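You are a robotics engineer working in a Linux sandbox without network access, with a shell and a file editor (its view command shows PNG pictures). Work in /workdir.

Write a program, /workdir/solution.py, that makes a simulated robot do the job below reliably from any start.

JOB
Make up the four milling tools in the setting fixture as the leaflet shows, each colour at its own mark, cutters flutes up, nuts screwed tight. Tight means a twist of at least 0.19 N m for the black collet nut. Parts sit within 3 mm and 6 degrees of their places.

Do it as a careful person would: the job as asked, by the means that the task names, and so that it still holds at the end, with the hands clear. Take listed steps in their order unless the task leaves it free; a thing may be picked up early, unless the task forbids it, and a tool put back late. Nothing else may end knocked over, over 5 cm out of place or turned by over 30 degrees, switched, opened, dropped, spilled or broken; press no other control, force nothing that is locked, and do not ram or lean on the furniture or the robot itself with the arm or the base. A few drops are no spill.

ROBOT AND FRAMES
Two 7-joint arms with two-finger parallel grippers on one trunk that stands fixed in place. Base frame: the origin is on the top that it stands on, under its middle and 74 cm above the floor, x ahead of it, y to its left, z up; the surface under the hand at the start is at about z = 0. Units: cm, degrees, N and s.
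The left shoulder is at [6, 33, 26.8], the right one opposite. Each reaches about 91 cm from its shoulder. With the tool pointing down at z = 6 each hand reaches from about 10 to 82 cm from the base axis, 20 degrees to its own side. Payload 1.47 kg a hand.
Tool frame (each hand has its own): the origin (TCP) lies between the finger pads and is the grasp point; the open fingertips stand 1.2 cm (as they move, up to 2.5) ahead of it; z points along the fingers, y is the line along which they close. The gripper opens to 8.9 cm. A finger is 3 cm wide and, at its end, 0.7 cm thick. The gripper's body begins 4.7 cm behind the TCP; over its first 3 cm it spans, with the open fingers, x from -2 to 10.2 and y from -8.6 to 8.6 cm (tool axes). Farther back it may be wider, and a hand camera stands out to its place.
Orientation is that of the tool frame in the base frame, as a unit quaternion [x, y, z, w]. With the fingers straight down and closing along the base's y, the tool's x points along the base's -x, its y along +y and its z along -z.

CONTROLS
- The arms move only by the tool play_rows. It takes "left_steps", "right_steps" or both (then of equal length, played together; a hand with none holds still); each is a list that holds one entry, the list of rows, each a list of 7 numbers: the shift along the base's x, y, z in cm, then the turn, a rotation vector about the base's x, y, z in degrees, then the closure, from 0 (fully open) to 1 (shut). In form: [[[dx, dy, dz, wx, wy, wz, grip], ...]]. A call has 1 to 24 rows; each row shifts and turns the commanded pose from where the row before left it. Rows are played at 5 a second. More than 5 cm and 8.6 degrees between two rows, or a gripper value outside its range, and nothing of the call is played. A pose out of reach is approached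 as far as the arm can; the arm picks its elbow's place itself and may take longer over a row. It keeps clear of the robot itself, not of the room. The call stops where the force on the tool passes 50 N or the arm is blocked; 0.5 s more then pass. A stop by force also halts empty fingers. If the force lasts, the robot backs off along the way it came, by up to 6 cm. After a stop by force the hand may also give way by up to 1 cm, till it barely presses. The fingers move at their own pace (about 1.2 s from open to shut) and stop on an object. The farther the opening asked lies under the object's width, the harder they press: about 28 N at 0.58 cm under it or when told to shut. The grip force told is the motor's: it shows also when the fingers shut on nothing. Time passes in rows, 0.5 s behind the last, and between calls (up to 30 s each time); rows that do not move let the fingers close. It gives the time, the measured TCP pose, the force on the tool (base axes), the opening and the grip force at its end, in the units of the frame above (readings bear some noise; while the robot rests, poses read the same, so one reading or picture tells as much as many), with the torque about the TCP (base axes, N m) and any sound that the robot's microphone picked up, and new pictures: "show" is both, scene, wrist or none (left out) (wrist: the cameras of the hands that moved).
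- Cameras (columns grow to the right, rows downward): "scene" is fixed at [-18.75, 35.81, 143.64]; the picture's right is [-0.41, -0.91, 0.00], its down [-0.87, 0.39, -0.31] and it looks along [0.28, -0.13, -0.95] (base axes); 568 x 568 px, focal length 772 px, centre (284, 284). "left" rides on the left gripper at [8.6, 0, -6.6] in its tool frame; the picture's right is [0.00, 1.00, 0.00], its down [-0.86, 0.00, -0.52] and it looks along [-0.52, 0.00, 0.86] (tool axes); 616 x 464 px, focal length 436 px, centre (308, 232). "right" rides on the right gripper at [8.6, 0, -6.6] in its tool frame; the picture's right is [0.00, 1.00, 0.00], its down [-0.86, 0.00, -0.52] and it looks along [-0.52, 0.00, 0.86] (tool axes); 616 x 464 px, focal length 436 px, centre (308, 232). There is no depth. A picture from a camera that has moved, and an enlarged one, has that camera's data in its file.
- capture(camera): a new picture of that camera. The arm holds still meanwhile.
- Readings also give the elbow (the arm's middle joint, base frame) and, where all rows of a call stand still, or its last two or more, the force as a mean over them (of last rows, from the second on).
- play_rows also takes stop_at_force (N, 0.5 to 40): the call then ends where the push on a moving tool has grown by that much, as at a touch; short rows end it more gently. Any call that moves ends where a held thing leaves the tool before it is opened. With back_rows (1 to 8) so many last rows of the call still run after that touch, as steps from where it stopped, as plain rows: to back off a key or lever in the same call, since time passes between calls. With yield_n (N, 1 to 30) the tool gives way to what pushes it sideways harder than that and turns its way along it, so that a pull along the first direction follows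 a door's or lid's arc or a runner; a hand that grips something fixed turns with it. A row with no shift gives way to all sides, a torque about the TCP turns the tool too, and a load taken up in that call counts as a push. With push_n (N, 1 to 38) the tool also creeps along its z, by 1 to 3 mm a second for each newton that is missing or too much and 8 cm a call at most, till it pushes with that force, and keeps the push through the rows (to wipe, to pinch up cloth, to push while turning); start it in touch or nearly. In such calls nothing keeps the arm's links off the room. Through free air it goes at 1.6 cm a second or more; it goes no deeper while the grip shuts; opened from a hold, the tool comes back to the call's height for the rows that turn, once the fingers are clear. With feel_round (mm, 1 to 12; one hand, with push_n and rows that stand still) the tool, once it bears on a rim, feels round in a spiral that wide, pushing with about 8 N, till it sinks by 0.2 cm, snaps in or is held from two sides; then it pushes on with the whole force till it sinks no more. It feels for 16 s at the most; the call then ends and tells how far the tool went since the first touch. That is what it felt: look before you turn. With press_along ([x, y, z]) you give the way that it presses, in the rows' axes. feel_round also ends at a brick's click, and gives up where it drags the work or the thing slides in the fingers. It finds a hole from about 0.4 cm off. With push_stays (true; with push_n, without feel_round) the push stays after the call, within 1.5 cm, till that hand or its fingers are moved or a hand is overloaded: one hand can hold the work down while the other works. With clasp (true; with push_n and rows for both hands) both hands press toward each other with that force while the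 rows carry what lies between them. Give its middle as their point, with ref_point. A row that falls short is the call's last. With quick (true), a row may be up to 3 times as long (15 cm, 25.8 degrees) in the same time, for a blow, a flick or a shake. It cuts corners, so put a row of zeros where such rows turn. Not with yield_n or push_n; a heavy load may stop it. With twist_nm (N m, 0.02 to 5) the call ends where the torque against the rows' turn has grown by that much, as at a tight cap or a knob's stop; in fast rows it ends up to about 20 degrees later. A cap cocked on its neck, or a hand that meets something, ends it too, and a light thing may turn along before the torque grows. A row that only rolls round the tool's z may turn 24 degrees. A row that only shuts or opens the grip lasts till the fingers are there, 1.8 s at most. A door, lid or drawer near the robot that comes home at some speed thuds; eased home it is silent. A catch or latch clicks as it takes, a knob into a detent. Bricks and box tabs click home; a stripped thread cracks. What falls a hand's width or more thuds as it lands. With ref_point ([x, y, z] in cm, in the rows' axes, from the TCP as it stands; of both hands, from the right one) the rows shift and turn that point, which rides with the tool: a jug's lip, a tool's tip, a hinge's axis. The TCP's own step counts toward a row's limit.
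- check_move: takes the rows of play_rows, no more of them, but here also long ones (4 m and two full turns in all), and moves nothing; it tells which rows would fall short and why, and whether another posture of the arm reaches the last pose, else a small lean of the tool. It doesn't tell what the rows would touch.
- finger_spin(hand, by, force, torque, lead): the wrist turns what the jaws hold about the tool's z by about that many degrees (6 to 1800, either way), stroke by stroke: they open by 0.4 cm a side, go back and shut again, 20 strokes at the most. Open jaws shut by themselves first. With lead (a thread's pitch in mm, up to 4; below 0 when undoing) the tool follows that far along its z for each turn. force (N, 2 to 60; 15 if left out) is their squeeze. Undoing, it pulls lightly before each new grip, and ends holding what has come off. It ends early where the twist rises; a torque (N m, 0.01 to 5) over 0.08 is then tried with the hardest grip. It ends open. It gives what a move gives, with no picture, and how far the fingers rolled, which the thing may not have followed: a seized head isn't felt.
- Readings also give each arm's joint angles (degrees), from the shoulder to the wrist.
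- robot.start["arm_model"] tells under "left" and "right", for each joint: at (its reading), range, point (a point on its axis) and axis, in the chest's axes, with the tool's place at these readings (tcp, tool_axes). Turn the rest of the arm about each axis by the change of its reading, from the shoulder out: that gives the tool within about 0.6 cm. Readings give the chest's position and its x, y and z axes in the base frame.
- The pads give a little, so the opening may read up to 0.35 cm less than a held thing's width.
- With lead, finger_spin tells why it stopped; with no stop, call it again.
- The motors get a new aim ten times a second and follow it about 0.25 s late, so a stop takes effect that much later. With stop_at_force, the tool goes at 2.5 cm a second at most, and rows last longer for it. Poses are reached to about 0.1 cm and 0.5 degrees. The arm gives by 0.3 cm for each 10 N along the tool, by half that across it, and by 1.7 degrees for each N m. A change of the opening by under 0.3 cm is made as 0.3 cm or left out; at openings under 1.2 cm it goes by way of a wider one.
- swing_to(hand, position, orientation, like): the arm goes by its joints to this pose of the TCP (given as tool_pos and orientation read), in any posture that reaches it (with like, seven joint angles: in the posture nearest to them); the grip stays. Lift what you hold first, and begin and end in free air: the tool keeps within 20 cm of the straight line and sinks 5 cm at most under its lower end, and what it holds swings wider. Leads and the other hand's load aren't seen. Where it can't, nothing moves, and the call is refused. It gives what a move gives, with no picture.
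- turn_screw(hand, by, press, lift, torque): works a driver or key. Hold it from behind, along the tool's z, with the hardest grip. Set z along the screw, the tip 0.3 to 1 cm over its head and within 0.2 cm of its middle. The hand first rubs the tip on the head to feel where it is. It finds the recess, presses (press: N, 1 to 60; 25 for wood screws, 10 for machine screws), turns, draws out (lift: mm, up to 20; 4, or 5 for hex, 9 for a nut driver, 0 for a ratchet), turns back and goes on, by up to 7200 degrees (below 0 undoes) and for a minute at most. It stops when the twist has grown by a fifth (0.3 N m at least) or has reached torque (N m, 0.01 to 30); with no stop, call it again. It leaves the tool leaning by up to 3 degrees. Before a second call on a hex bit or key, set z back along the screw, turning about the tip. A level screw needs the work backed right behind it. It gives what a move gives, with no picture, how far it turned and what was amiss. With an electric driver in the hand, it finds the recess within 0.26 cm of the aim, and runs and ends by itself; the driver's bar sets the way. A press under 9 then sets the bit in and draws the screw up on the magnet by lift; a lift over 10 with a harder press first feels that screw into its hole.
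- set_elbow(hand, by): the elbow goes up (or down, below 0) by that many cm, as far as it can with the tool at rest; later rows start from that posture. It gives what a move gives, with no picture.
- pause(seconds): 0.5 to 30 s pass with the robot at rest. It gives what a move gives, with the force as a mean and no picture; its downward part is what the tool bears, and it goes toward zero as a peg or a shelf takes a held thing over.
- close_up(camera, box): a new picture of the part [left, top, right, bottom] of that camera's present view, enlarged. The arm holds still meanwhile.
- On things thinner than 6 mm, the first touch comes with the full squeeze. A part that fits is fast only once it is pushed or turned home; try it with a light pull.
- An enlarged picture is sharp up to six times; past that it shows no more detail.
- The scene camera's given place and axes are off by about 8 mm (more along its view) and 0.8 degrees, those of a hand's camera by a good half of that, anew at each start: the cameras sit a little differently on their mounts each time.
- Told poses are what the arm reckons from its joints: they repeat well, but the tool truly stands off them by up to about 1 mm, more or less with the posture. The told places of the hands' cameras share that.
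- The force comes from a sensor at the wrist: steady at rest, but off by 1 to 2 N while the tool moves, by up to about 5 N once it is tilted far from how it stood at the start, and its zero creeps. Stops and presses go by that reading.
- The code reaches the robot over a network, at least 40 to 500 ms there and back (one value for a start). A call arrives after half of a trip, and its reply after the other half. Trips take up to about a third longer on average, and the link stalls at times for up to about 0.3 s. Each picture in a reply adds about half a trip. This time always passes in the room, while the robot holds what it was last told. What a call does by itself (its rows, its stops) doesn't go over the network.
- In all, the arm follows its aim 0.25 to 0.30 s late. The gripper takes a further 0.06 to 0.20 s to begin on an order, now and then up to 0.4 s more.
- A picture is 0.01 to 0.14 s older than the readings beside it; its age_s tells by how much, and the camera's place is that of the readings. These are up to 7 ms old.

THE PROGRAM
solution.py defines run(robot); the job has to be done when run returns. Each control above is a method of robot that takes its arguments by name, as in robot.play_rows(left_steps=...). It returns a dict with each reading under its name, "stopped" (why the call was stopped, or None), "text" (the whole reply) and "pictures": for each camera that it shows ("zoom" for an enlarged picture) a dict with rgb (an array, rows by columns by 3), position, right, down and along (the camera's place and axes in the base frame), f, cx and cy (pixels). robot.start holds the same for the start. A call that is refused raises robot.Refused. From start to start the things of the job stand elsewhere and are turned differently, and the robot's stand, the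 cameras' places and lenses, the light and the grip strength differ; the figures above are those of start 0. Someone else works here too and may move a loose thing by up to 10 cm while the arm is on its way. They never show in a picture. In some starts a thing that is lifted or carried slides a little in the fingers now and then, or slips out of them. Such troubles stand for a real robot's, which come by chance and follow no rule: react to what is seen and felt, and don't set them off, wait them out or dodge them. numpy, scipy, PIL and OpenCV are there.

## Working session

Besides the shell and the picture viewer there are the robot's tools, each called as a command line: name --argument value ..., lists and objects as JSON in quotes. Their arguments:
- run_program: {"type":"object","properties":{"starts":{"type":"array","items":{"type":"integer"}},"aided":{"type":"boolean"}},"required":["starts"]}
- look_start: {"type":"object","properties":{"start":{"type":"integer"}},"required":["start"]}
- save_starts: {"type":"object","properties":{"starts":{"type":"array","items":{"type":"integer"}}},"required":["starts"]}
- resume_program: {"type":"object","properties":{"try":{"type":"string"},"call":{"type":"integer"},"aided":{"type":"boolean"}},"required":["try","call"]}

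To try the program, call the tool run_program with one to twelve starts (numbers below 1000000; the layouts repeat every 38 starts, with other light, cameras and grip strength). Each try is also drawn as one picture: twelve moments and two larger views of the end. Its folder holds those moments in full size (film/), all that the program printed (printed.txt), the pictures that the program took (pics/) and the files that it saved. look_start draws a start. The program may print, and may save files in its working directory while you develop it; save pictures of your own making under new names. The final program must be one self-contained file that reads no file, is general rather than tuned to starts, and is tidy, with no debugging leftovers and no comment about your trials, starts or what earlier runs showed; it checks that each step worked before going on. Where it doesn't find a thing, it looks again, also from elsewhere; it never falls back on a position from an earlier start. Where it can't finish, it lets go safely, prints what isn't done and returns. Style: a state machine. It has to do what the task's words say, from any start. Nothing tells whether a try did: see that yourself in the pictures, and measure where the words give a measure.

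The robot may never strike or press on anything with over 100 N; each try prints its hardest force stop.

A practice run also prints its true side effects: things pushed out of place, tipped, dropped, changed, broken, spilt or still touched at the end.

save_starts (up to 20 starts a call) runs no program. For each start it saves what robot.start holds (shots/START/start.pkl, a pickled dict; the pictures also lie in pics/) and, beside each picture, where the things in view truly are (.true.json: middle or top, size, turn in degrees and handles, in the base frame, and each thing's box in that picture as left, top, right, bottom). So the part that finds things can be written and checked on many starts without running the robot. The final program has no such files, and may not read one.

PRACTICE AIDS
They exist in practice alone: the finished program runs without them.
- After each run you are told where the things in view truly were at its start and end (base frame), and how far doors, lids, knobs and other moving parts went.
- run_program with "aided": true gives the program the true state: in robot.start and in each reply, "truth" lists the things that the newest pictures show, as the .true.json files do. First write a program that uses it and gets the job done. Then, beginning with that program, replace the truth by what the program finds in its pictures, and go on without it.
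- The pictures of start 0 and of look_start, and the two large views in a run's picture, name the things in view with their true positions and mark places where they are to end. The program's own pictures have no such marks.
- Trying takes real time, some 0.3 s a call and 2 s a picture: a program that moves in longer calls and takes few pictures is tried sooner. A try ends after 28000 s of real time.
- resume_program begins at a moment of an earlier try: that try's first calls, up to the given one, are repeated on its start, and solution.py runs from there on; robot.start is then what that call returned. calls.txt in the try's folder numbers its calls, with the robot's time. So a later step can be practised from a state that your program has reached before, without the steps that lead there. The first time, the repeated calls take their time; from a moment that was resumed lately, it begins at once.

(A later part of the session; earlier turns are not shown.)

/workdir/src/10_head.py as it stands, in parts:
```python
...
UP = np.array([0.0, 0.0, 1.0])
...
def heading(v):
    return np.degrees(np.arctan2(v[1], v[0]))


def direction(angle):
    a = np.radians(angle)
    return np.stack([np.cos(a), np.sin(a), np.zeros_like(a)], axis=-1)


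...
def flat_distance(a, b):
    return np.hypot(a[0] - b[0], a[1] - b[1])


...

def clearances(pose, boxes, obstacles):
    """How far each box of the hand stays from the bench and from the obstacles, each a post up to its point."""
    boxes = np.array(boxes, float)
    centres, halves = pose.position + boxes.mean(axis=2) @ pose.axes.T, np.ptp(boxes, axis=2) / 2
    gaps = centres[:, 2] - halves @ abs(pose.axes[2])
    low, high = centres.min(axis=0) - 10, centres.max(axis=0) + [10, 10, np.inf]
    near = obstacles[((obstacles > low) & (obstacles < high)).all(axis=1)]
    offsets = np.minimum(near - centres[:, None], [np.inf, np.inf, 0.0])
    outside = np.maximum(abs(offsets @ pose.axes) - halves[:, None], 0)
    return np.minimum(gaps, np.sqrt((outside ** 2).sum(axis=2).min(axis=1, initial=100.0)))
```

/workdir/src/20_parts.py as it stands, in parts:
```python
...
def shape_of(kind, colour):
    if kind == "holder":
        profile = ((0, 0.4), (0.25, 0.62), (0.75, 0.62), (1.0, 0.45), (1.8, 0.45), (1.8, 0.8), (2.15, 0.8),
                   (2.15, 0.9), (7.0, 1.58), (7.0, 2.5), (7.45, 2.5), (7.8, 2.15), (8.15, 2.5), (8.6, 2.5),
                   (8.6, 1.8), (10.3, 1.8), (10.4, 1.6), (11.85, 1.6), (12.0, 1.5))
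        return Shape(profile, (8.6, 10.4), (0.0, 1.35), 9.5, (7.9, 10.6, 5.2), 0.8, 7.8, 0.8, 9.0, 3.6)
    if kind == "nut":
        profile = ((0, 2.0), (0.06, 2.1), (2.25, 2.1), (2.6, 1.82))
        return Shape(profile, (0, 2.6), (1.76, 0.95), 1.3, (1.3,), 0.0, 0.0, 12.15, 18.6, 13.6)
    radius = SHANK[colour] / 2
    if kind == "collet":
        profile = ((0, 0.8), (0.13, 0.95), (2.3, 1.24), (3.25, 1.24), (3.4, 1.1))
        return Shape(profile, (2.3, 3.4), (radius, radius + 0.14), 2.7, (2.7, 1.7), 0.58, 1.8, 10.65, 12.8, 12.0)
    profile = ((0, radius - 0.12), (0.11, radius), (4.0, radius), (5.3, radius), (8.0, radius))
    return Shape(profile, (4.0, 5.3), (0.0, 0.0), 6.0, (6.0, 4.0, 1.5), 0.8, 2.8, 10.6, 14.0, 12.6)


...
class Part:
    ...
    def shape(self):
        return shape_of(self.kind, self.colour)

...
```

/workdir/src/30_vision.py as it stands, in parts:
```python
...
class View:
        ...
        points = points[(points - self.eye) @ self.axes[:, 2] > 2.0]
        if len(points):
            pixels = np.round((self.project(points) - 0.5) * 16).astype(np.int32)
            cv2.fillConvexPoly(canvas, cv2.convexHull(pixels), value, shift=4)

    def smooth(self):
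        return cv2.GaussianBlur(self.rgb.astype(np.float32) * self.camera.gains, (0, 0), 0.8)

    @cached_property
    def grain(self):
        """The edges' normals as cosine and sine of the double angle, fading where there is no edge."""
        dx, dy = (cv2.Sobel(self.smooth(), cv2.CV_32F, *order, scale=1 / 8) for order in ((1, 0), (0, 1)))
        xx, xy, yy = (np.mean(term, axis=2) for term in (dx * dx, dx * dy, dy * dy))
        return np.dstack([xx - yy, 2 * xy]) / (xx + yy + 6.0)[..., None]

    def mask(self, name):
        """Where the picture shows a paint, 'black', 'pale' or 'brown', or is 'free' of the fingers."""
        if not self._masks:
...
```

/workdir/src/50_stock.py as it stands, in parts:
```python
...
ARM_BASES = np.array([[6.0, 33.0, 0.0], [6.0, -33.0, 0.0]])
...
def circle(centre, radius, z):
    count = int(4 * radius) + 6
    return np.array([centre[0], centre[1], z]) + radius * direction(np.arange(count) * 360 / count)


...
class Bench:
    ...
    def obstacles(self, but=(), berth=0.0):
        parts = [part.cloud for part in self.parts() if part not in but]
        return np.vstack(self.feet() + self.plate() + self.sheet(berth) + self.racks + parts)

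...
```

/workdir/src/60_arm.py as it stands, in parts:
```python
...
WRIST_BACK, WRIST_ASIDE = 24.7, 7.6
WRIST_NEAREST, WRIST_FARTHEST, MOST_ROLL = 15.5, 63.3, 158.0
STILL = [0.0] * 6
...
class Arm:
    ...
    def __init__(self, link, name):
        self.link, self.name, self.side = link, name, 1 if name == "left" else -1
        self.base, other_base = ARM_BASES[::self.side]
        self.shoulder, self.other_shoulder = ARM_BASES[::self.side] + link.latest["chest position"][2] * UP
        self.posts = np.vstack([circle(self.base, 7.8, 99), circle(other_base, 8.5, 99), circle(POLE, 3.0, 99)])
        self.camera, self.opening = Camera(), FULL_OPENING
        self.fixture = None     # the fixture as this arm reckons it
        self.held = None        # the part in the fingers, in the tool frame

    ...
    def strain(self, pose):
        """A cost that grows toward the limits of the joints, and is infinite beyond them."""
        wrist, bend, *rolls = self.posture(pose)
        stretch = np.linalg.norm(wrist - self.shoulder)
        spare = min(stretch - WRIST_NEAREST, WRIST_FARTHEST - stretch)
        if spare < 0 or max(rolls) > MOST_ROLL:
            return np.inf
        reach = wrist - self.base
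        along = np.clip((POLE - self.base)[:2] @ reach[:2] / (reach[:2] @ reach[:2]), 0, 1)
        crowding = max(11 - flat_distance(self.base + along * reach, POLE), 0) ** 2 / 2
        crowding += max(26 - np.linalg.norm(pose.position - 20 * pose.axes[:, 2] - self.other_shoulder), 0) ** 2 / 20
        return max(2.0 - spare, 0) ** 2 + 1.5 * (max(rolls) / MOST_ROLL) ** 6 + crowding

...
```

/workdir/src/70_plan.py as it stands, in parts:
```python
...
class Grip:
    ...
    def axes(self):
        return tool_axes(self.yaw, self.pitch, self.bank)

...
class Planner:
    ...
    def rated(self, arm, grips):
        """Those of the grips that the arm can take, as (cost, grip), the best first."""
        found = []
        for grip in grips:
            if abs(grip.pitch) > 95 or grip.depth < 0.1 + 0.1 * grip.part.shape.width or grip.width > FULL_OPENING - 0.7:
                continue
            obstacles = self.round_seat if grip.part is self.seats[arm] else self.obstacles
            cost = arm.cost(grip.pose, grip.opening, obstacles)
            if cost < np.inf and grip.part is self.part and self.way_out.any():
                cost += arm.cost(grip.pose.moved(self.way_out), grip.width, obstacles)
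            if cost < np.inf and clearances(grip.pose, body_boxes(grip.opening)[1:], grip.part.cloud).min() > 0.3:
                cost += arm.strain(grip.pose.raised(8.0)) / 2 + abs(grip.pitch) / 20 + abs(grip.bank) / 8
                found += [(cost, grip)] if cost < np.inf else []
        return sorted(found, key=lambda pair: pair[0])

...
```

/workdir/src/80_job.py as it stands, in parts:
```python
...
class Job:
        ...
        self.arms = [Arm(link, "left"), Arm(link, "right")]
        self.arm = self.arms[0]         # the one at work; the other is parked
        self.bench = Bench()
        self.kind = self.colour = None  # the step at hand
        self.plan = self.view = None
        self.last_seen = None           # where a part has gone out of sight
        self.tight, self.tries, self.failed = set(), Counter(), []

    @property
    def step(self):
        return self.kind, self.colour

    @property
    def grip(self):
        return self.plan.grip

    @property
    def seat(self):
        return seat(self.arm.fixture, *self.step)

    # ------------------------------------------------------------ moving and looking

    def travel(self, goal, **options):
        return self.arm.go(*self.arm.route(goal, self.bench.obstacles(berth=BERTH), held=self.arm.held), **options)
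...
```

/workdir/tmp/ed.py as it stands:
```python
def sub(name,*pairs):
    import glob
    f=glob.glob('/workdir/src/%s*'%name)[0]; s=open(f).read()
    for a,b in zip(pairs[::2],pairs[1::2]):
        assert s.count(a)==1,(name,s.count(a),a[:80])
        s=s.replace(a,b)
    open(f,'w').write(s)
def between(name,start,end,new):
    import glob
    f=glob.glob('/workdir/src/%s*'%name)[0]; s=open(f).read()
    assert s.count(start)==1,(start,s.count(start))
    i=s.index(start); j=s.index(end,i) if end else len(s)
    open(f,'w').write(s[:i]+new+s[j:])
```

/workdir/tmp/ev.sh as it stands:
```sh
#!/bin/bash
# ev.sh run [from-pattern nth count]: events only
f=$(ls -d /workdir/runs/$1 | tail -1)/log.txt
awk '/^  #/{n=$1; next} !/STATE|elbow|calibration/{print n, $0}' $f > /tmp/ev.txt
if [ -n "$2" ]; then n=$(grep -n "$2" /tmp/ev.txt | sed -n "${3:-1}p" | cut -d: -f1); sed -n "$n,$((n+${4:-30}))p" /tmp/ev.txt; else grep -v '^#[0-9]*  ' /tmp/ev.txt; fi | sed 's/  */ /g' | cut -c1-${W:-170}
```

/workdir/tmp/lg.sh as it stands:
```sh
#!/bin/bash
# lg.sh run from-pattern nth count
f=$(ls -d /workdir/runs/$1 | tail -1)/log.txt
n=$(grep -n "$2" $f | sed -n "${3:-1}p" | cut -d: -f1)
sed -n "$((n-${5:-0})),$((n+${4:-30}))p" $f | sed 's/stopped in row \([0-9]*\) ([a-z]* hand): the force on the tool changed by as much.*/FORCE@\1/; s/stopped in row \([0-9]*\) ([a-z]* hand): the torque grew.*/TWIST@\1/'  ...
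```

```bash
cd /workdir && W=150 tmp/ev.sh 025_start127 'CHAOS red cutter' 1 140 | grep -v 'rejected\|leads' | head -120
```

```text
#445 carry: CHAOS red cutter
#446 truth red milling cutter [36.8, -63.1, 0.4] 14.0 91
#464 examine red cutter [ 36.23 -63.27 0.32] 90 [0.21 0.67 0.72 0.76]
#465 plan red cutter [ 37.07 -67.18 0.34] 90 0.0 right cost 8.6 hold 6.0 w 0.6 [-78. 30. 0.] [ 30. -60. 0.] None
#466 locate red cutter 0.62 [-0.02 -0.02 0.01] 90.3
#468 grasp: the right hand did not get there: stopped in row 2 (right hand): the force on the tool changed by as much as was asked; the commanded pose
#469 truth red milling cutter [36.2, -63.3, 0.3] -168.0 90
#487 examine red cutter [ 36.27 -63.26 0.36] 91 [0.21 0.68 0.74 0.78]
#488 plan red cutter [ 37.13 -67.17 0.4 ] 91 0.0 right cost 11.5 hold 6.0 w 0.6 [102. -31. 0.] [90. 60. 0.] None
#490 locate red cutter 0.57 [-0.01 0. -0.01] 90.6
#492 grasp: the right hand did not get there: stopped in row 2 (right hand): the force on the tool changed by as much as was asked; the commanded pose
#493 truth red milling cutter [36.2, -63.3, 0.3] -169.0 90
#511 examine red cutter [ 36.25 -63.28 0.32] 90 [0.21 0.71 0.72 0.76]
#512 plan red cutter [ 37.08 -67.19 0.31] 90 0.0 right cost 8.5 hold 6.0 w 0.6 [-78. 30. 0.] [ 30. -60. 0.] None
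#513 locate red cutter 0.63 [-0.09 0. 0.01] 90.0
#515 grasp: the right hand did not get there: stopped in row 2 (right hand): the force on the tool changed by as much as was asked; the commanded pose
#516 truth red milling cutter [36.2, -63.3, 0.3] -169.0 90
#534 examine red cutter [ 36.21 -63.28 0.27] 90 [0.24 0.7 0.74 0.75]
#535 plan red cutter [ 37.04 -67.19 0.29] 90 0.0 right cost 11.3 hold 6.0 w 0.6 [102. -30. 0.] [90. 60. 0.] None
#537 locate red cutter 0.6 [-0.06 -0.14 0.02] 90.2
#539 grasp: the right hand did not get there: stopped in row 2 (right hand): the force on the tool changed by as much as was asked; the commanded pose
#540 truth red milling cutter [36.2, -63.3, 0.3] -169.0 90
#558 examine red cutter [ 36.2 -63.28 0.3 ] 90 [0.46 0.64 0.71 0.75]
#559 plan red cutter [ 37.01 -67.2 0.3 ] 90 0.0 right cost 15.6 hold 4.0 w 7.9 [-3. 10. 0.] [60. 10. 0.] [41. 29. 0.]
#560 locate red cutter 0.59 [-0.04 0.01 0.04] 90.1
#562 locate red cutter 0.52 [ 0.01 -0. 0. ] 90.0
#565 grasp: the red cutter has left the fingers
#566 truth red milling cutter [36.2, -64.6, 0.3] 30.0 90
#584 examine red cutter [ 36.21 -64.6 0.28] 89 [0.64 0.68 0.73 0.77]
#585 plan red cutter [ 38.26 -68.04 0.24] 89 0.0 right cost 15.6 hold 4.0 w 1.4 [-44. 10. 0.] [60. 10. 0.] [41. 29. 0.]
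#586 locate red cutter 0.64 [-0.07 0.02 0.01] 89.5
#588 locate red cutter 0.54 [ 0. -0. 0.01] 89.5
#590 grasp: the fingers did not close on the red cutter
#591 truth red milling cutter [36.2, -64.7, 0.3] 42.0 90
#609 examine red cutter [ 36.57 -64.38 0.28] 90 [0.68 0.68 0.69 0.75]
#610 plan red cutter [ 39.24 -67.36 0.24] 90 0.0 right cost 15.9 hold 4.0 w 1.4 [-33. 10. 0.] [ 0. 10. 0.] [41. 29. 0.]
#611 locate red cutter 0.61 [-0.07 -0.01 0.01] 89.5
#613 locate red cutter 0.56 [ 0.01 -0.01 0. ] 89.5
#619 carry: the red cutter has left the fingers
#620 truth red milling cutter [40.6, -12.3, 0.3] 81.0 90
#636 examine red cutter [ 40.56 -12.28 0.4 ] 91 [0.69 0.71 0.72]
#637 plan red cutter [ 44.52 -12.86 0.48] 91 0.0 right cost 20.2 hold 6.0 w 0.6 [-8. 10. 0.] [60. 10. 0.] [41. 28. 0.]
#638 locate red cutter 0.62 [ 0.02 -0.07 -0.01] 91.1
#640 locate red cutter 0.59 [-0.01 0.08 -0.02] 91.2
#665 examine red cutter [41.37 29.02 0.28] 90 [0.65 0.65 0.7 0.77]
#668 plan red cutter [43.41 32.46 0.3 ] 90 0.0 right cost 7.3 hold 6.0 w 0.6 [59. 30. 0.] [ 60. -60. 0.] None
#670 locate red cutter 0.61 [0. 0.01 0.02] 90.3
#672 locate red cutter 0.58 [ 0.02 -0.06 -0.1 ] 90.2
#676 held red cutter 0.22 0.38 [-2.17 0.03 1.97] 28.9
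#679 proud -0.28
#681 seated red cutter 0.04 [-0.1 0.03 -0.03]
#681 release: the red cutter is not seen in its place
#682 truth red milling cutter [26.8, 6.5, 0.3] 90.0 90
#686 plan yellow cutter [ 44. -52.03 0.8 ] 0 2.8 right cost 0.0 hold 6.0 w 0.8 [-30. -0. 0.] [45. -0. 0.] None
#687 locate yellow cutter 0.73 [-0.03 0.07 -0.01] 0.1
#689 locate yellow cutter 0.72 [-0. -0.02 0.01] 0.1
#693 held yellow cutter 0.68 0.77 [ 0.07 -0.01 0.06] 1.0
#697 proud 0.01
#699 seated yellow cutter 0.54 [-0.1 0.1 -0.12]
#701 plan green cutter [ 43.7 -57.4 0.8] 0 2.8 right cost 0.0 hold 6.0 w 1.0 [-30. -0. 0.] [30. -0. 0.] None
#702 locate green cutter 0.71 [-0.1 0.04 -0.01] 0.1
#704 locate green cutter 0.69 [-0.01 -0.01 0.02] 0.1
#708 held green cutter 0.74 0.78 [-0.01 -0.03 0.02] 0.3
#712 proud 0.01
#714 seated green cutter 0.56 [0.1 0.1 0.36]
#714 release: the green cutter is not seen in its place
#715 truth green milling cutter [29.0, -19.5, 14.6] -28.0 0
#725 seated green cutter 0.48 [-0.03 0.03 0.07]
#726 plan blue cutter [ 44.42 -46.47 0.8 ] 0 2.8 right cost 0.0 hold 6.0 w 1.2 [-15. 0. 0.] [15. 0. 0.] None
#727 locate blue cutter 0.62 [-0.09 -0.11 -0.01] 0.1
#729 locate blue cutter 0.65 [ 0.01 -0.02 0.03] 0.1
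#733 carry: CHAOS blue cutter
#734 truth blue milling cutter [53.4, -51.1, 0.6] -87.0 90
#744 seated blue cutter 0.11 [-0.1 0.03 0.83]
#752 seated blue cutter 0.31 [-0.1 -0.03 -0.6 ]
#780 examine blue cutter [ 53.49 -51.56 0.64] 90 [0.74 0.77 0.78 0.85]
#781 plan blue cutter [ 57.48 -51.3 0.65] 90 0.0 right cost 7.4 hold 6.0 w 1.2 [ 4. 10. 0.] [-15. -80. 0.] None
#782 locate blue cutter 0.67 [-0.06 -0.01 -0. ] 90.1
#784 locate blue cutter 0.55 [-0.01 -0. 0. ] 90.0
#788 held blue cutter 0.29 0.65 [-0.12 -0.05 0.61] 6.6
#791 proud 3.39
#792 held blue cutter 0.65 0.64 [ 0.03 0. -0.06] 0.6
#795 proud 3.38
#796 held blue cutter 0.63 0.64 [ 0. -0. -0.02] 0.3
#799 proud 3.41
#800 held blue cutter 0.64 0.65 [-0.01 -0.01 0.01] 0.2
#803 proud 3.36
#804 held blue cutter 0.65 0.66 [-0.01 -0.01 -0. ] 0.1
#807 proud 3.4
#808 held blue cutter 0.61 0.62 [ 0.03 -0. -0.13] 1.5
#811 proud 3.42
#812 held blue cutter 0.64 0.57 [ 0.05 -0. -0.19] 1.3
#815 proud 3.43
#816 held blue cutter 0.63 0.65 [ 0.02 -0.01 -0.09] 0.9
#820 proud 2.54
#821 held blue cutter 0.61 0.64 [ 0.02 -0. -0.1 ] 1.4
#821 insert: the blue cutter does not go in
#822 truth blue milling cutter [28.5, -28.4, 19.3] -59.0 8
#836 seated blue cutter 0.1 [0.1 0.03 0.64]
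#844 seated blue cutter 0.35 [-0.1 0.1 -0.6]
#846 plan black nut [ 17.33 -46.22 -0. ] 0 0.0 right cost 2.0 hold 1.3 w 4.2 [-45. -20. 0.] [ 45. -20. 0.] None
#848 locate black nut 0.88 [-0.12 0.11 0. ] 0.2
#850 locate black nut 0.82 [ 0.04 -0.04 0.07] 0.5
#854 held black nut 0.73 0.74 [-0.03 -0.02 0.03] 0.2
#858 proud 0.08
#860 seated black nut 0.83 [-0.1 -0.1 -0.12]
#904 tight 1274 0.66
#906 seated black nut 0.83 [ 0.03 -0.1 -0.6 ]
#907 plan black nut [ 14.86 -53.85 -0. ] 0 0.0 right cost 1.0 hold 1.3 w 4.2 [-45. -10. 0.] [ 45. -10. 0.] None
#909 locate black nut 0.84 [-0.16 0.16 0.01] 0.2
#911 locate black nut 0.79 [ 0.01 -0.02 0.02] 0.4
#915 held black nut 0.78 0.79 [ 0.03 -0.02 -0.02] 0.1
#919 proud 0.03
#921 seated black nut 0.85 [-0.03 -0.03 0.07]
#951 tight 1070 0.5
#953 seated black nut 0.8 [-0.03 0.1 -0.5 ]
#955 plan black nut [ 15.74 -60.92 -0. ] 0 0.0 right cost 0.0 hold 1.3 w 4.2 [-45. 0. 0.] [30. -0. 0.] None
#956 locate black nut 0.85 [-0.16 0.13 -0.02] 0.1
#958 locate black nut 0.75 [ 0.01 -0.02 0.04] 0.3
#962 carry: CHAOS black nut
```

```bash
cd /workdir && for n in 466 560 586 611 638 669; do W=200 tmp/lg.sh 025_start127 "#$n " 1 13 0 | grep '#\|plan' | head -9; echo; done; grep -n 'examine\|plan' runs/025_start127/log.txt | tail -5;  W=150 tmp/ev.sh 025_start127 'CHAOS black' 1 10
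```

```text
  #466 23 r 1040.1 35.76,-61,6.28 yp -77.9,30.0 F 0.9,0.6,0.3 Tz -0.07 w 1.64 0.0
  #467 1 r 1041.2 35.8,-61.01,4.74 yp -78.0,30.5 F -0.9,3.3,12.1 Tz -0.1 w 1.68 1.1
  #468 6 r 1042.3 35.82,-60.97,4.75 yp -78.1,30.4 F -0.1,2,3.6 Tz -0.09 w 1.64 0.0 FORCE@2
  #469 capture scene 
  #470 1 r 1044.0 35.8,-60.96,4.71 yp -78.1,30.4 F 0.9,0.6,0.3 Tz -0.08 w 3.63 0.1
  #471 10 r 1046.6 35.77,-60.91,23.99 yp -77.8,30.4 F 1,0.5,0.3 Tz -0.09 w 3.63 0.0
  #472 check_move  every row is in reach

  #560 13 r 1212.7 36.34,-63.26,5.18 yp -3.4,9.9 F 0.9,0.9,0.2 Tz -0.01 w 8.84 0.0
  #561 1 r 1213.8 36.33,-63.31,3.23 yp -3.3,10.2 F 0.6,1,0.1 Tz -0.02 w 8.84 0.1
  #562 5 r 1215.5 36.29,-63.33,2.17 yp -3.3,10.2 F 1.1,1,0.3 Tz -0.02 w 8.84 0.1
  #563 1 r 1216.6 36.27,-63.24,1.96 yp -3.4,9.8 F 1.1,0.8,0.2 Tz -0.02 w 8.84 0.1
  #564 1 r 1218.3 36.41,-63.32,2.67 yp -3.7,10.4 F -2.2,5.2,12.7 Tz -0.15 w 5.12 11.3 stopped in row 1 (right hand): the held thing left the tool; the commanded pose is now the measured one
  #565 2 r 1219.5 36.31,-63.32,3.82 yp -3.5,10.2 F 0.9,0.9,0.2 Tz -0.02 w 0.0 22.7
  #566 capture scene 
  #567 1 r 1221.3 36.31,-63.27,3.82 yp -3.5,10.2 F 1,0.9,0.1 Tz -0.02 w 1.99 0.1

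  #586 17 r 1258.2 36.22,-64.58,6.11 yp -44.2,10.1 F 1.1,0.8,0.2 Tz -0.02 w 2.39 0.2
  #587 1 r 1259.3 36.17,-64.59,4.14 yp -44.2,10.0 F 1,0.8,0.3 Tz -0.02 w 2.39 0.0
  #588 5 r 1261.0 36.11,-64.58,3.02 yp -44.2,10.1 F 1.1,0.8,0.2 Tz -0.02 w 2.39 0.0
  #589 1 r 1262.1 36.11,-64.56,2.8 yp -44.1,9.7 F 1.2,0.8,0.2 Tz -0.03 w 2.39 0.0
  #590 1 r 1263.6 36.23,-64.71,3.18 yp -44.2,9.9 F 0.2,1.5,7.2 Tz -0.03 w 0.0 21.9
  #591 capture scene 
  #592 1 r 1265.6 36.22,-64.71,3.2 yp -44.2,9.7 F 1,0.9,0.1 Tz -0.03 w 1.99 0.2
  #593 11 r 1268.5 36.06,-64.52,23.6 yp -44.1,9.9 F 1,0.9,-0.1 Tz -0.03 w 1.99 0.1

  #611 16 r 1303.3 36.55,-64.4,6.21 yp -32.9,9.9 F 1.2,0.7,0.2 Tz -0.02 w 2.35 0.1
  #612 1 r 1304.4 36.55,-64.4,4.19 yp -33.4,9.9 F 0.9,0.7,0.1 Tz -0.02 w 2.35 0.0
  #613 5 r 1306.1 36.49,-64.41,2.96 yp -32.9,9.9 F 1.1,0.8,0 Tz -0.01 w 2.35 0.1
  #614 1 r 1307.2 36.45,-64.31,2.81 yp -33.4,10.2 F 1.1,0.8,0.2 Tz -0.02 w 2.35 0.1
  #615 1 r 1308.7 36.45,-64.32,2.79 yp -33.4,10.2 F 1.1,0.8,0.1 Tz -0.02 w 0.61 26.9
  #616 2 r 1309.8 36.45,-64.33,4.29 yp -33.4,10.2 F 1.2,0.7,-0.3 Tz -0.02 w 0.61 26.6
  #617 24 r 1315.5 34.83,-23.28,21.84 yp -12.8,10.2 F 0.8,0.6,0.3 Tz -0.01 w 0.61 26.4
  #618 23 r 1317.3 42.26,-3.84,21.87 yp -6.5,10.1 F 0.6,0.9,-0.2 Tz 0.0 w 0.0 22.3 heard: thud stopped in row 7 (right hand): the held thing left the tool; the commanded pose is now the measured one
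  #619 2 r 1318.5 42.31,-3.8,21.86 yp -6.6,10.2 F 1.1,0.7,0.2 Tz -0.01 w 0.0 22.6

  #638 14 r 1354.6 38.66,-11.97,6.39 yp -8.3,9.8 F 1,0.9,0.2 Tz -0.01 w 1.64 0.0
  #639 1 r 1355.7 38.53,-11.98,4.21 yp -8.4,10.0 F 0.5,0.6,0.5 Tz 0.0 w 1.64 0.0
  #640 5 r 1357.4 38.62,-11.98,3.04 yp -8.4,10.1 F 1,0.8,0.2 Tz -0.01 w 1.64 0.1
  #641 1 r 1358.5 38.61,-11.99,2.78 yp -8.4,10.0 F 1,1,0.1 Tz -0.01 w 1.64 0.1
  #642 1 r 1360.0 38.62,-11.98,2.77 yp -8.3,10.3 F 1.3,1,0.4 Tz -0.01 w 0.61 27.1
  #643 2 r 1361.1 38.56,-11.95,4.3 yp -8.3,10.2 F 1.2,0.9,-0.1 Tz -0.02 w 0.61 26.7
  #644 22 r 1366.3 40.36,27.16,5.77 yp 60.2,9.7 F 1,1,0 Tz 0.03 w 0.61 27.0
  #645 11 r 1369.5 40.37,27.35,2.77 yp 60.2,9.9 F 0.8,0.8,0.7 Tz 0.03 w 0.61 27.0 FORCE@11
  #646 1 r 1370.8 40.37,27.35,2.76 yp 60.2,9.9 F 0.9,0.9,0.2 Tz 0.03 w 2.6 0.0

  #669 24 r 1426.2 61.33,-14.98,30.29 yp 27.6,19.8 F 0.8,0.9,-0.1 Tz -0.01 w 1.6 0.1
  #670 21 r 1431.1 40.21,26.98,6.29 yp 59.1,30.5 F 1,1,0.2 Tz 0.05 w 1.6 0.0
  #671 1 r 1432.3 40.28,27.09,4.42 yp 59.7,29.9 F 1,0.8,0.3 Tz 0.05 w 1.6 0.0
  #672 5 r 1434.0 40.15,26.92,3.11 yp 59.2,30.3 F 0.8,0.9,0.2 Tz 0.04 w 1.6 0.0
  #673 1 r 1435.1 40.25,27.03,3 yp 59.1,30.5 F 0.8,0.8,0.2 Tz 0.04 w 1.6 0.0
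  #674 1 r 1436.6 40.25,27.03,3.01 yp 59.1,30.6 F 1.1,0.9,0.2 Tz 0.05 w 0.61 27.2
  #675 2 r 1437.7 40.24,26.98,4.57 yp 59.1,30.4 F 1.1,0.9,-0.2 Tz 0.05 w 0.61 26.7
  #676 19 r 1442.2 30.32,1,21.61 yp 60.1,-59.8 F 1.1,0.2,0.1 Tz -0.12 w 0.61 27.1

1164: examine blue cutter [ 53.49 -51.56   0.64] 90 [0.74 0.77 0.78 0.85]
1168: plan blue cutter [ 57.48 -51.3    0.65] 90 0.0 right cost 7.4 hold 6.0 w 1.2 [ 4. 10.  0.] [-15. -80.   0.] None
1267: plan black nut [ 17.33 -46.22  -0.  ] 0 0.0 right cost 2.0 hold 1.3 w 4.2 [-45. -20.   0.] [ 45. -20.   0.] None
1345: plan black nut [ 14.86 -53.85  -0.  ] 0 0.0 right cost 1.0 hold 1.3 w 4.2 [-45. -10.   0.] [ 45. -10.   0.] None
1411: plan black nut [ 15.74 -60.92  -0.  ] 0 0.0 right cost 0.0 hold 1.3 w 4.2 [-45.   0.   0.] [30. -0.  0.] None
#962 carry: CHAOS black nut
#963 truth black collet nut [20.1, -29.2, 1.3] 111.0 0
#963 truth black collet nut [29.0, -10.5, 13.0] 79.0 0
#963 truth black collet nut [29.0, -19.5, 13.0] -178.0 0
#963 truth black collet nut [16.9, -54.6, 1.3] 75.0 0
#965 approach: no hand can take the black nut to its place
#966 truth black collet nut [20.1, -29.2, 1.3] 111.0 0
#966 truth black collet nut [29.0, -10.5, 13.0] 79.0 0
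#966 truth black collet nut [29.0, -19.5, 13.0] -178.0 0
#966 truth black collet nut [16.9, -54.6, 1.3] 75.0 0
#968 approach: no hand can take the black nut to its place
```

```bash
cd /workdir && W=150 tmp/ev.sh 025_start128 'CHAOS red holder' 1 400 | grep -v 'rejected\|leads\|locate\|tight' | awk '/CHAOS/{k=14} k>0{print; k--}' | head -90
```

```text
#49 carry: CHAOS red holder
#50 truth red tool holder [25.5, 52.9, 6.8] -43.0 0
#68 examine red holder [25.51 52.96 6.8 ] 0 [0.67 0.7 0.74 0.75]
#70 plan red holder [25.5 52.97 0.8 ] 0 7.8 left cost 0.1 hold 9.5 w 3.6 [-43. -0. 0.] [-90. 0. 0.] None
#77 held red holder 0.58 0.62 [-0.06 0.06 0. ] 0.6
#81 proud -0.04
#83 seated red holder 0.81 [ 0.03 0.03 -0.12]
#85 plan yellow holder [16.84 50.5 0.8 ] 0 7.8 left cost 1.2 hold 9.5 w 3.6 [ 65. -10. 0.] [-90. -10. 0.] None
#93 held yellow holder 0.62 0.63 [-0.08 0.01 -0. ] 0.5
#97 proud -0.03
#99 seated yellow holder 0.8 [ 0.03 -0.03 0.07]
#101 plan green holder [27.94 44.27 0.8 ] 0 7.8 left cost 0.0 hold 9.5 w 3.6 [-5. 0. 0.] [-90. 0. 0.] None
#108 held green holder 0.56 0.62 [-0.05 -0.05 0.01] 0.3
#112 proud -0.01
#139 carry: CHAOS red collet
#140 truth red collet [28.2, 23.5, 9.0] -80.0 82
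#150 seated red collet 0.24 [ 0.03 0.03 -0.6 ]
#158 seated red collet 0.26 [-0.03 0.03 -0.6 ]
#158 examine red collet [27.7 23.6 10.05] 26 [0.01 0.02 0.15 0.21 0.21 0.22 0.22 0.3 ]
#174 examine red collet [28.24 23.55 9. ] 84 [0.35 0.54 0.74 0.83]
#176 plan red collet [29.9 23.87 8.81] 84 7.80000501293635 left cost 12.4 hold 2.7 w 5.6 [-79. 0. 0.] [0. 0. 0.] [44. 58. 1.]
#202 examine red collet [44.09 58.25 1.13] 83 [0.57 0.75 0.76 0.83]
#203 plan red collet [44.06 59.94 0.93] 83 0.0 left cost 6.5 hold 2.7 w 2.5 [91. 3. 0.] [ 45. -80. 0.] None
#210 held red collet 0.68 0.78 [ 0.02 -0.05 -0.04] 1.5
#214 proud 1.18
#216 seated red collet 0.78 [-0.03 -0.1 -0.03]
#217 plan yellow collet [ 32.2 -25.97 0.58] 0 1.8 left cost 0.0 hold 2.7 w 2.5 [-60. -0. 0.] [-30. -0. 0.] None
#225 held yellow collet 0.85 0.86 [ 0.06 -0.02 -0.04] 0.5
#255 carry: CHAOS blue collet
#256 truth blue collet [32.3, -20.7, 2.3] -91.0 0
#274 examine blue collet [ 32.26 -20.64 2.34] 1 [0.85 0.86 0.87 0.88]
#277 plan blue collet [ 32.24 -20.66 0.64] 1 1.8 left cost 0.0 hold 2.7 w 2.5 [-45. 0. 0.] [-30. -0. 0.] None
#285 held blue collet 0.84 0.89 [ 0.1 -0.02 -0.05] 0.6
#289 proud -0.05
#291 seated blue collet 0.88 [-0.03 0.03 -0.12]
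#294 plan red cutter [ 45.03 -31.02 0.8 ] 0 2.8 right cost 1.0 hold 6.0 w 0.6 [15. 10. 0.] [75. 10. 0.] None
#301 carry: CHAOS red cutter
#302 truth red milling cutter [36.2, 13.0, 0.3] 9.0 90
#322 examine red cutter [36.2 12.97 0.31] 90 [-0.01 0.72 0.78 0.8 ]
#324 plan red cutter [36.83 9.02 0.3 ] 90 0.0 right cost 27.8 hold 4.0 w 6.4 [159. 20. 0.] [-180. 20. 0.] [16. -8. 0.]
#330 grasp: the fingers did not close on the red cutter
#331 truth red milling cutter [37.0, 13.0, 0.3] -151.0 90
#353 examine red cutter [36.77 12.9 0.3 ] 91 [0.11 0.72 0.74 0.79]
#355 plan red cutter [38.71 9.4 0.35] 91 0.0 right cost 24.0 hold 6.0 w 6.4 [179. 10. 0.] [90. 10. 0.] [17. -8. 0.]
#357 approach: the red cutter is no longer where it was
#358 truth red milling cutter [36.8, 12.9, 0.3] -151.0 90
#378 examine red cutter [36.77 12.89 0.28] 91 [0.12 0.71 0.73 0.8 ]
#381 plan red cutter [38.7 9.39 0.33] 91 0.0 right cost 24.1 hold 6.0 w 6.4 [179. 10. 0.] [90. 10. 0.] [17. -8. 0.]
#383 approach: the red cutter is no longer where it was
#384 truth red milling cutter [36.8, 12.9, 0.3] -151.0 90
#540 carry: CHAOS yellow cutter
#541 truth yellow milling cutter [37.6, -6.1, 0.4] -157.0 90
#551 seated yellow cutter 0.08 [ 0.1 -0.1 1.03]
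#557 seated yellow cutter 0.28 [-0.03 0.1 -0.6 ]
#572 examine yellow cutter [37.5 -6.06 0.47] 90 [0.6 0.65 0.7 0.78]
#574 plan yellow cutter [39.09 -9.73 0.49] 90 0.0 left cost 15.7 hold 4.0 w 7.9 [-172. -0. 0.] [-30. -0. 0.] [44. 58. 0.]
#594 seated yellow cutter 0.11 [ 0.1 -0.03 0.55]
#604 seated yellow cutter 0.21 [-0.1 0.1 -0.6]
#648 examine yellow cutter [43.91 59.04 0.42] 90 [0.64 0.64 0.77 0.77]
#650 plan yellow cutter [44.91 62.91 0.44] 90 0.0 left cost 7.4 hold 6.0 w 0.8 [76. 20. 0.] [ 45. -70. 0.] None
#657 held yellow cutter 0.61 0.59 [-0.09 0.03 0.2 ] 1.7
#661 proud 0.01
#663 seated yellow cutter 0.77 [0.1 0.1 0.07]
#666 plan green cutter [ 43.9 -25.71 0.8 ] 0 2.8 right cost 0.0 hold 6.0 w 1.0 [15. 0. 0.] [60. -0. 0.] None
#796 carry: CHAOS black nut
#797 truth black collet nut [29.0, 19.5, 13.0] 167.0 0
#797 truth black collet nut [29.0, 1.5, 13.5] 40.0 0
#797 truth black collet nut [29.0, 10.6, 13.0] 125.0 0
#797 truth black collet nut [32.1, -36.2, 1.3] 82.0 0
#800 plan black nut [ 32.28 -35.91 -0. ] 0 0.0 right cost 0.0 hold 1.3 w 4.2 [0. 0. 0.] [60. -0. 0.] None
#807 held black nut 0.79 0.84 [-0.02 -0.03 0.03] 0.3
#811 proud 2.7
#812 held black nut 0.8 0.83 [-0.02 -0.03 0.03] 0.1
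#816 proud 2.69
#817 held black nut 0.68 0.84 [-0.04 -0.03 -0. ] 0.2
#821 proud 4.14
#822 held black nut 0.15 0.67 [-0.36 -0.01 -0.13] 15.8
#826 proud 2.64
```

```bash
cd /workdir/tmp && cat > e1.py <<'E'
from ed import *
between('10','def clearances(',None,'''def clearances(pose, boxes, obstacles):
    """How far each box of the hand stays from the bench and from the obstacles, each a post up to its point.

    A box and a post are as far apart as their widest gap along a direction that could separate them.
    """
    boxes = np.array(boxes, float)
    centres, halves = pose.position + boxes.mean(axis=2) @ pose.axes.T, np.ptp(boxes, axis=2) / 2
    low, high = centres.min(axis=0) - 10, centres.max(axis=0) + [10, 10, np.inf]
    near = obstacles[((obstacles > low) & (obstacles < high)).all(axis=1)]
    level = direction(heading(pose.axes) + 90)
    ways = np.vstack([-UP, level, -level, -(pose.axes * np.where(pose.axes[2] < 0, -1, 1)).T])
    reaches = centres @ ways.T + halves @ abs(ways @ pose.axes).T
    gaps = ((ways @ near.T)[:, None] - reaches.T[..., None]).max(axis=0)
    return np.minimum(-reaches[:, 0], gaps.min(axis=1, initial=10.0))
''')
sub('60','circle(self.base, 7.8, 99), circle(other_base, 8.5, 99)','circle(self.base, 6.5, 99), circle(other_base, 8.5, 99)',
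'''        spare = min(stretch - WRIST_NEAREST, WRIST_FARTHEST - stretch)
''','''        pads = pose.position[:, None] + np.outer(pose.axes[:, 1], (-3.8, 0, 3.8))
        off_bases = min(flat_distance(pads, base).min() for base in ARM_BASES) - PADS_NEAREST
        spare = min(stretch - WRIST_NEAREST, WRIST_FARTHEST - stretch, 3 * off_bases)
''','''WRIST_NEAREST, WRIST_FARTHEST, MOST_ROLL = 15.5, 63.3, 158.0''','''WRIST_NEAREST, WRIST_FARTHEST, PADS_NEAREST, MOST_ROLL = 15.5, 63.3, 10.5, 158.0''')
sub('70','''    @cached_property
    def pose(self):''','''    @property
    def bite(self):
        """The depth where the pads meet the part; one that lies askew meets their higher corner too."""
        askew = not self.part.standing and abs(self.part.axis @ self.axes[:, 1]) > 0.12
        return self.depth - askew * 2.5 * abs(np.sin(np.radians(self.pitch)))

    @cached_property
    def pose(self):''','grip.depth < 0.1 + 0.1 * grip.part.shape.width','grip.bite < 0.1 + 0.1 * grip.part.shape.width')
sub('20','2.7, (2.7, 1.7), 0.58, 1.8, 10.65, 12.8, 12.0)','2.7, (3.3, 1.7), 0.58, 1.8, 10.65, 12.8, 11.8)')
E
python3 e1.py; time python3 g1.py
```

```text
 0 118 hol  68 fl  0.0  -17 -24  40 l   5.5  -8> 60 b0 h7.9 w5.0 
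 1 118 hol  76 fl  0.0   14 -16   NONE              |   NONE              1s
 2 118 hol  90 fl  0.0   13  -2   4 r  16.1  10>-80 b0 h7.9 w5.0 | 198 r  14.8  10> 10 b0 h5.2 w2.8 2s
 3 118 col  83 fl  0.0    6 -14   NONE              | 140 l  20.9  10> 10 b0 h1.7 w4.2 2s
 4 118 col  83 fl  0.0    9 -30   NONE              | 325 l  14.7 -10>-10 b0 h3.3 w6.9 2s
 5 118 col  84 fl  0.0   10 -26  13 l   7.9  -6>-90 b0 h3.3 w2.5 
 6 118 col  72 fl  0.0    1 -21   5 l  12.0   2>-70 b0 h3.3 w2.5 | 350 l  12.7 -10>-10 b0 h1.7 w2.5 2s
 7 118 cut  90 fl  1.8    5 -29   9 l   6.0  20>-70 b0 h6.0 w0.6 
 8 118 cut  76 fl  0.0    5 -21   1 l  13.7 -36> 40 b25 h6.0 w1.1 | 354 l  16.7 -20>-20 b0 h6.0 w1.6 2s
 9 118 cut  90 fl  0.0    8  -6   4 l  16.0  10>-80 b0 h6.0 w1.0 | 346 r  20.8  10> 10 b0 h6.0 w1.0 2s
10 118 cut   0 fl  2.8   15 -27  31 l   0.4  -0>  0 b0 h6.0 w1.2 
11 119 hol  90 fl  0.0   11  22   2 l  13.1  10>-80 b-14 h7.9 w5.0 | 322 l  11.2   0> -0 b0 h7.9 w5.0 2s
12 119 hol  76 fl  0.0    9  26  11 l   8.9   6>-70 b-14 h7.9 w5.2 
13 119 hol   0 fl  7.8   -9  29  23 l   2.0 -20>-20 b0 h9.5 w3.6 
14 119 col  81 fl  0.0   -3  23   NONE              |  84 r  18.9  10> 10 b0 h1.7 w3.8 2s
15 119 col  83 fl  0.0   -9   6   7 l  12.5  -7>-90 b-14 h3.3 w2.6 | 428 l  14.9  10> 10 b14 h1.7 w2.6 2s
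16 119 col   0 fl  7.8    3 -11  42 l   0.0   0> -0 b0 h2.7 w2.5 
17 119 col  82 fl  0.0    3 -24   3 l  11.5 -12> 70 b14 h3.3 w2.6 | 440 l  14.2 -10>-10 b-14 h1.7 w2.6 2s
19 119 cut  90 fl  0.0   11  -9   4 l  16.1   0>-90 b0 h6.0 w0.8 | 311 r  17.2   0>  0 b0 h4.0 w0.8 2s
20 119 cut  89 fl  0.0    5 -10   NONE              |  74 l  24.8   0>  0 b0 h1.5 w7.2 1s
21 119 cut  90 fl  0.0    4 -13   NONE              |   NONE              0s
22 120 col  84 fl  0.0    7  -9   NONE              | 229 l  17.9 -10>-10 b0 h3.3 w6.8 2s
23 120 col  83 fl  0.0    7   4   NONE              | 321 l  17.9 -10>-10 b0 h3.3 w7.0 2s
24 120 col   1 fl  7.8    3 -16  21 l   0.0  -0>  0 b0 h2.7 w2.5 
25 120 cut  90 fl  0.0   11 -15  23 l   9.3  10>-80 b0 h6.0 w0.6 | 324 l  14.9   0> -0 b0 h4.0 w0.6 2s
26 120 cut  90 fl  0.0   12 -10  18 l   9.5   0>-90 b0 h6.0 w0.8 | 326 l  15.2   0> -0 b0 h4.0 w0.8 2s
27 120 cut  91 fl  0.0   10 -14   NONE              | 297 r  18.0 -10>-10 b0 h4.0 w1.0 2s
28 120 cut  90 fl  0.0   36 -29   6 r   7.4  20>-70 b0 h6.0 w1.2 
29 121 hol  76 fl  0.0   13  11  19 r   8.3  26>-50 b0 h7.9 w5.0 
30 121 col  45 fl 12.8    1  12  82 l   2.3 -25> 20 b0 h3.3 w2.5 
31 121 col   1 fl  0.0    6  -1   4 r  10.6  -0>  0 b0 h2.7 w2.5 |   NONE              0s
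32 121 col  61 fl  1.8    3 -42  25 r   3.4  11>-50 b0 h3.3 w2.5 
33 121 cut  90 fl  7.8    3   8  16 l   7.3  20>-70 b0 h6.0 w0.8 
34 121 cut  90 fl  0.0    7 -12   NONE              | 127 l  15.3   0>  0 b0 h4.0 w8.0 1s
35 122 hol  75 fl  0.0   10 -23   7 l  12.3  45>-30 b0 h7.9 w5.0 | 351 r  13.3 -20>-20 b0 h10.6 w3.6 3s
36 122 col  84 fl  0.0    7 -17   NONE              | 524 r  14.2 -10>-10 b0 h1.7 w2.5 2s
37 122 col 179 fl  0.0    3 -29   NONE              | 214 r  15.9 -30> 40 b0 h1.7 w2.5 2s
38 122 cut  90 fl  0.0   20 -22  16 l   9.2  10>-80 b0 h6.0 w0.6 | 517 r  14.9 -10>-10 b0 h6.0 w0.6 2s
39 122 cut  91 fl  0.0   16 -18  22 l   7.5  21>-70 b0 h6.0 w1.0 
40 122 nut   0 fl  0.0   -6 -32   5 r   4.8 -30>-30 b0 h1.3 w4.2 
41 122 nut 179 fl  1.8    3 -25   NONE              | 193 r  13.0 -30> 41 b0 h1.3 w4.2 2s
42 124 hol   0 fl  7.8  -10  40  21 r   0.0   0> -0 b0 h9.5 w3.6 
43 124 col 180 fl  0.0   -6 -25   NONE              | 145 l  13.6 -30> 40 b0 h1.7 w2.5 1s
44 124 col  83 fl  0.0   -7 -12   NONE              | 122 r  18.2 -10>-10 b0 h1.7 w3.7 2s
45 124 col  83 fl  0.0   -4 -27   NONE              | 496 l  13.3   0> -0 b0 h1.7 w3.7 2s
46 124 cut 105 fl  0.0   -3 -41  14 l   8.9 -25> 80 b0 h6.0 w0.6 
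47 124 cut  90 fl  0.0    5 -29   NONE              | 516 r  12.3   0> -0 b0 h4.0 w8.0 2s
48 124 cut 110 fl  0.0   -2 -33   7 l   9.9 -20> 90 b0 h6.0 w1.0 | 524 l  12.4   0> -0 b0 h6.0 w1.0 3s
real	1m3.383s
user	1m3.131s
sys	0m0.156s
```

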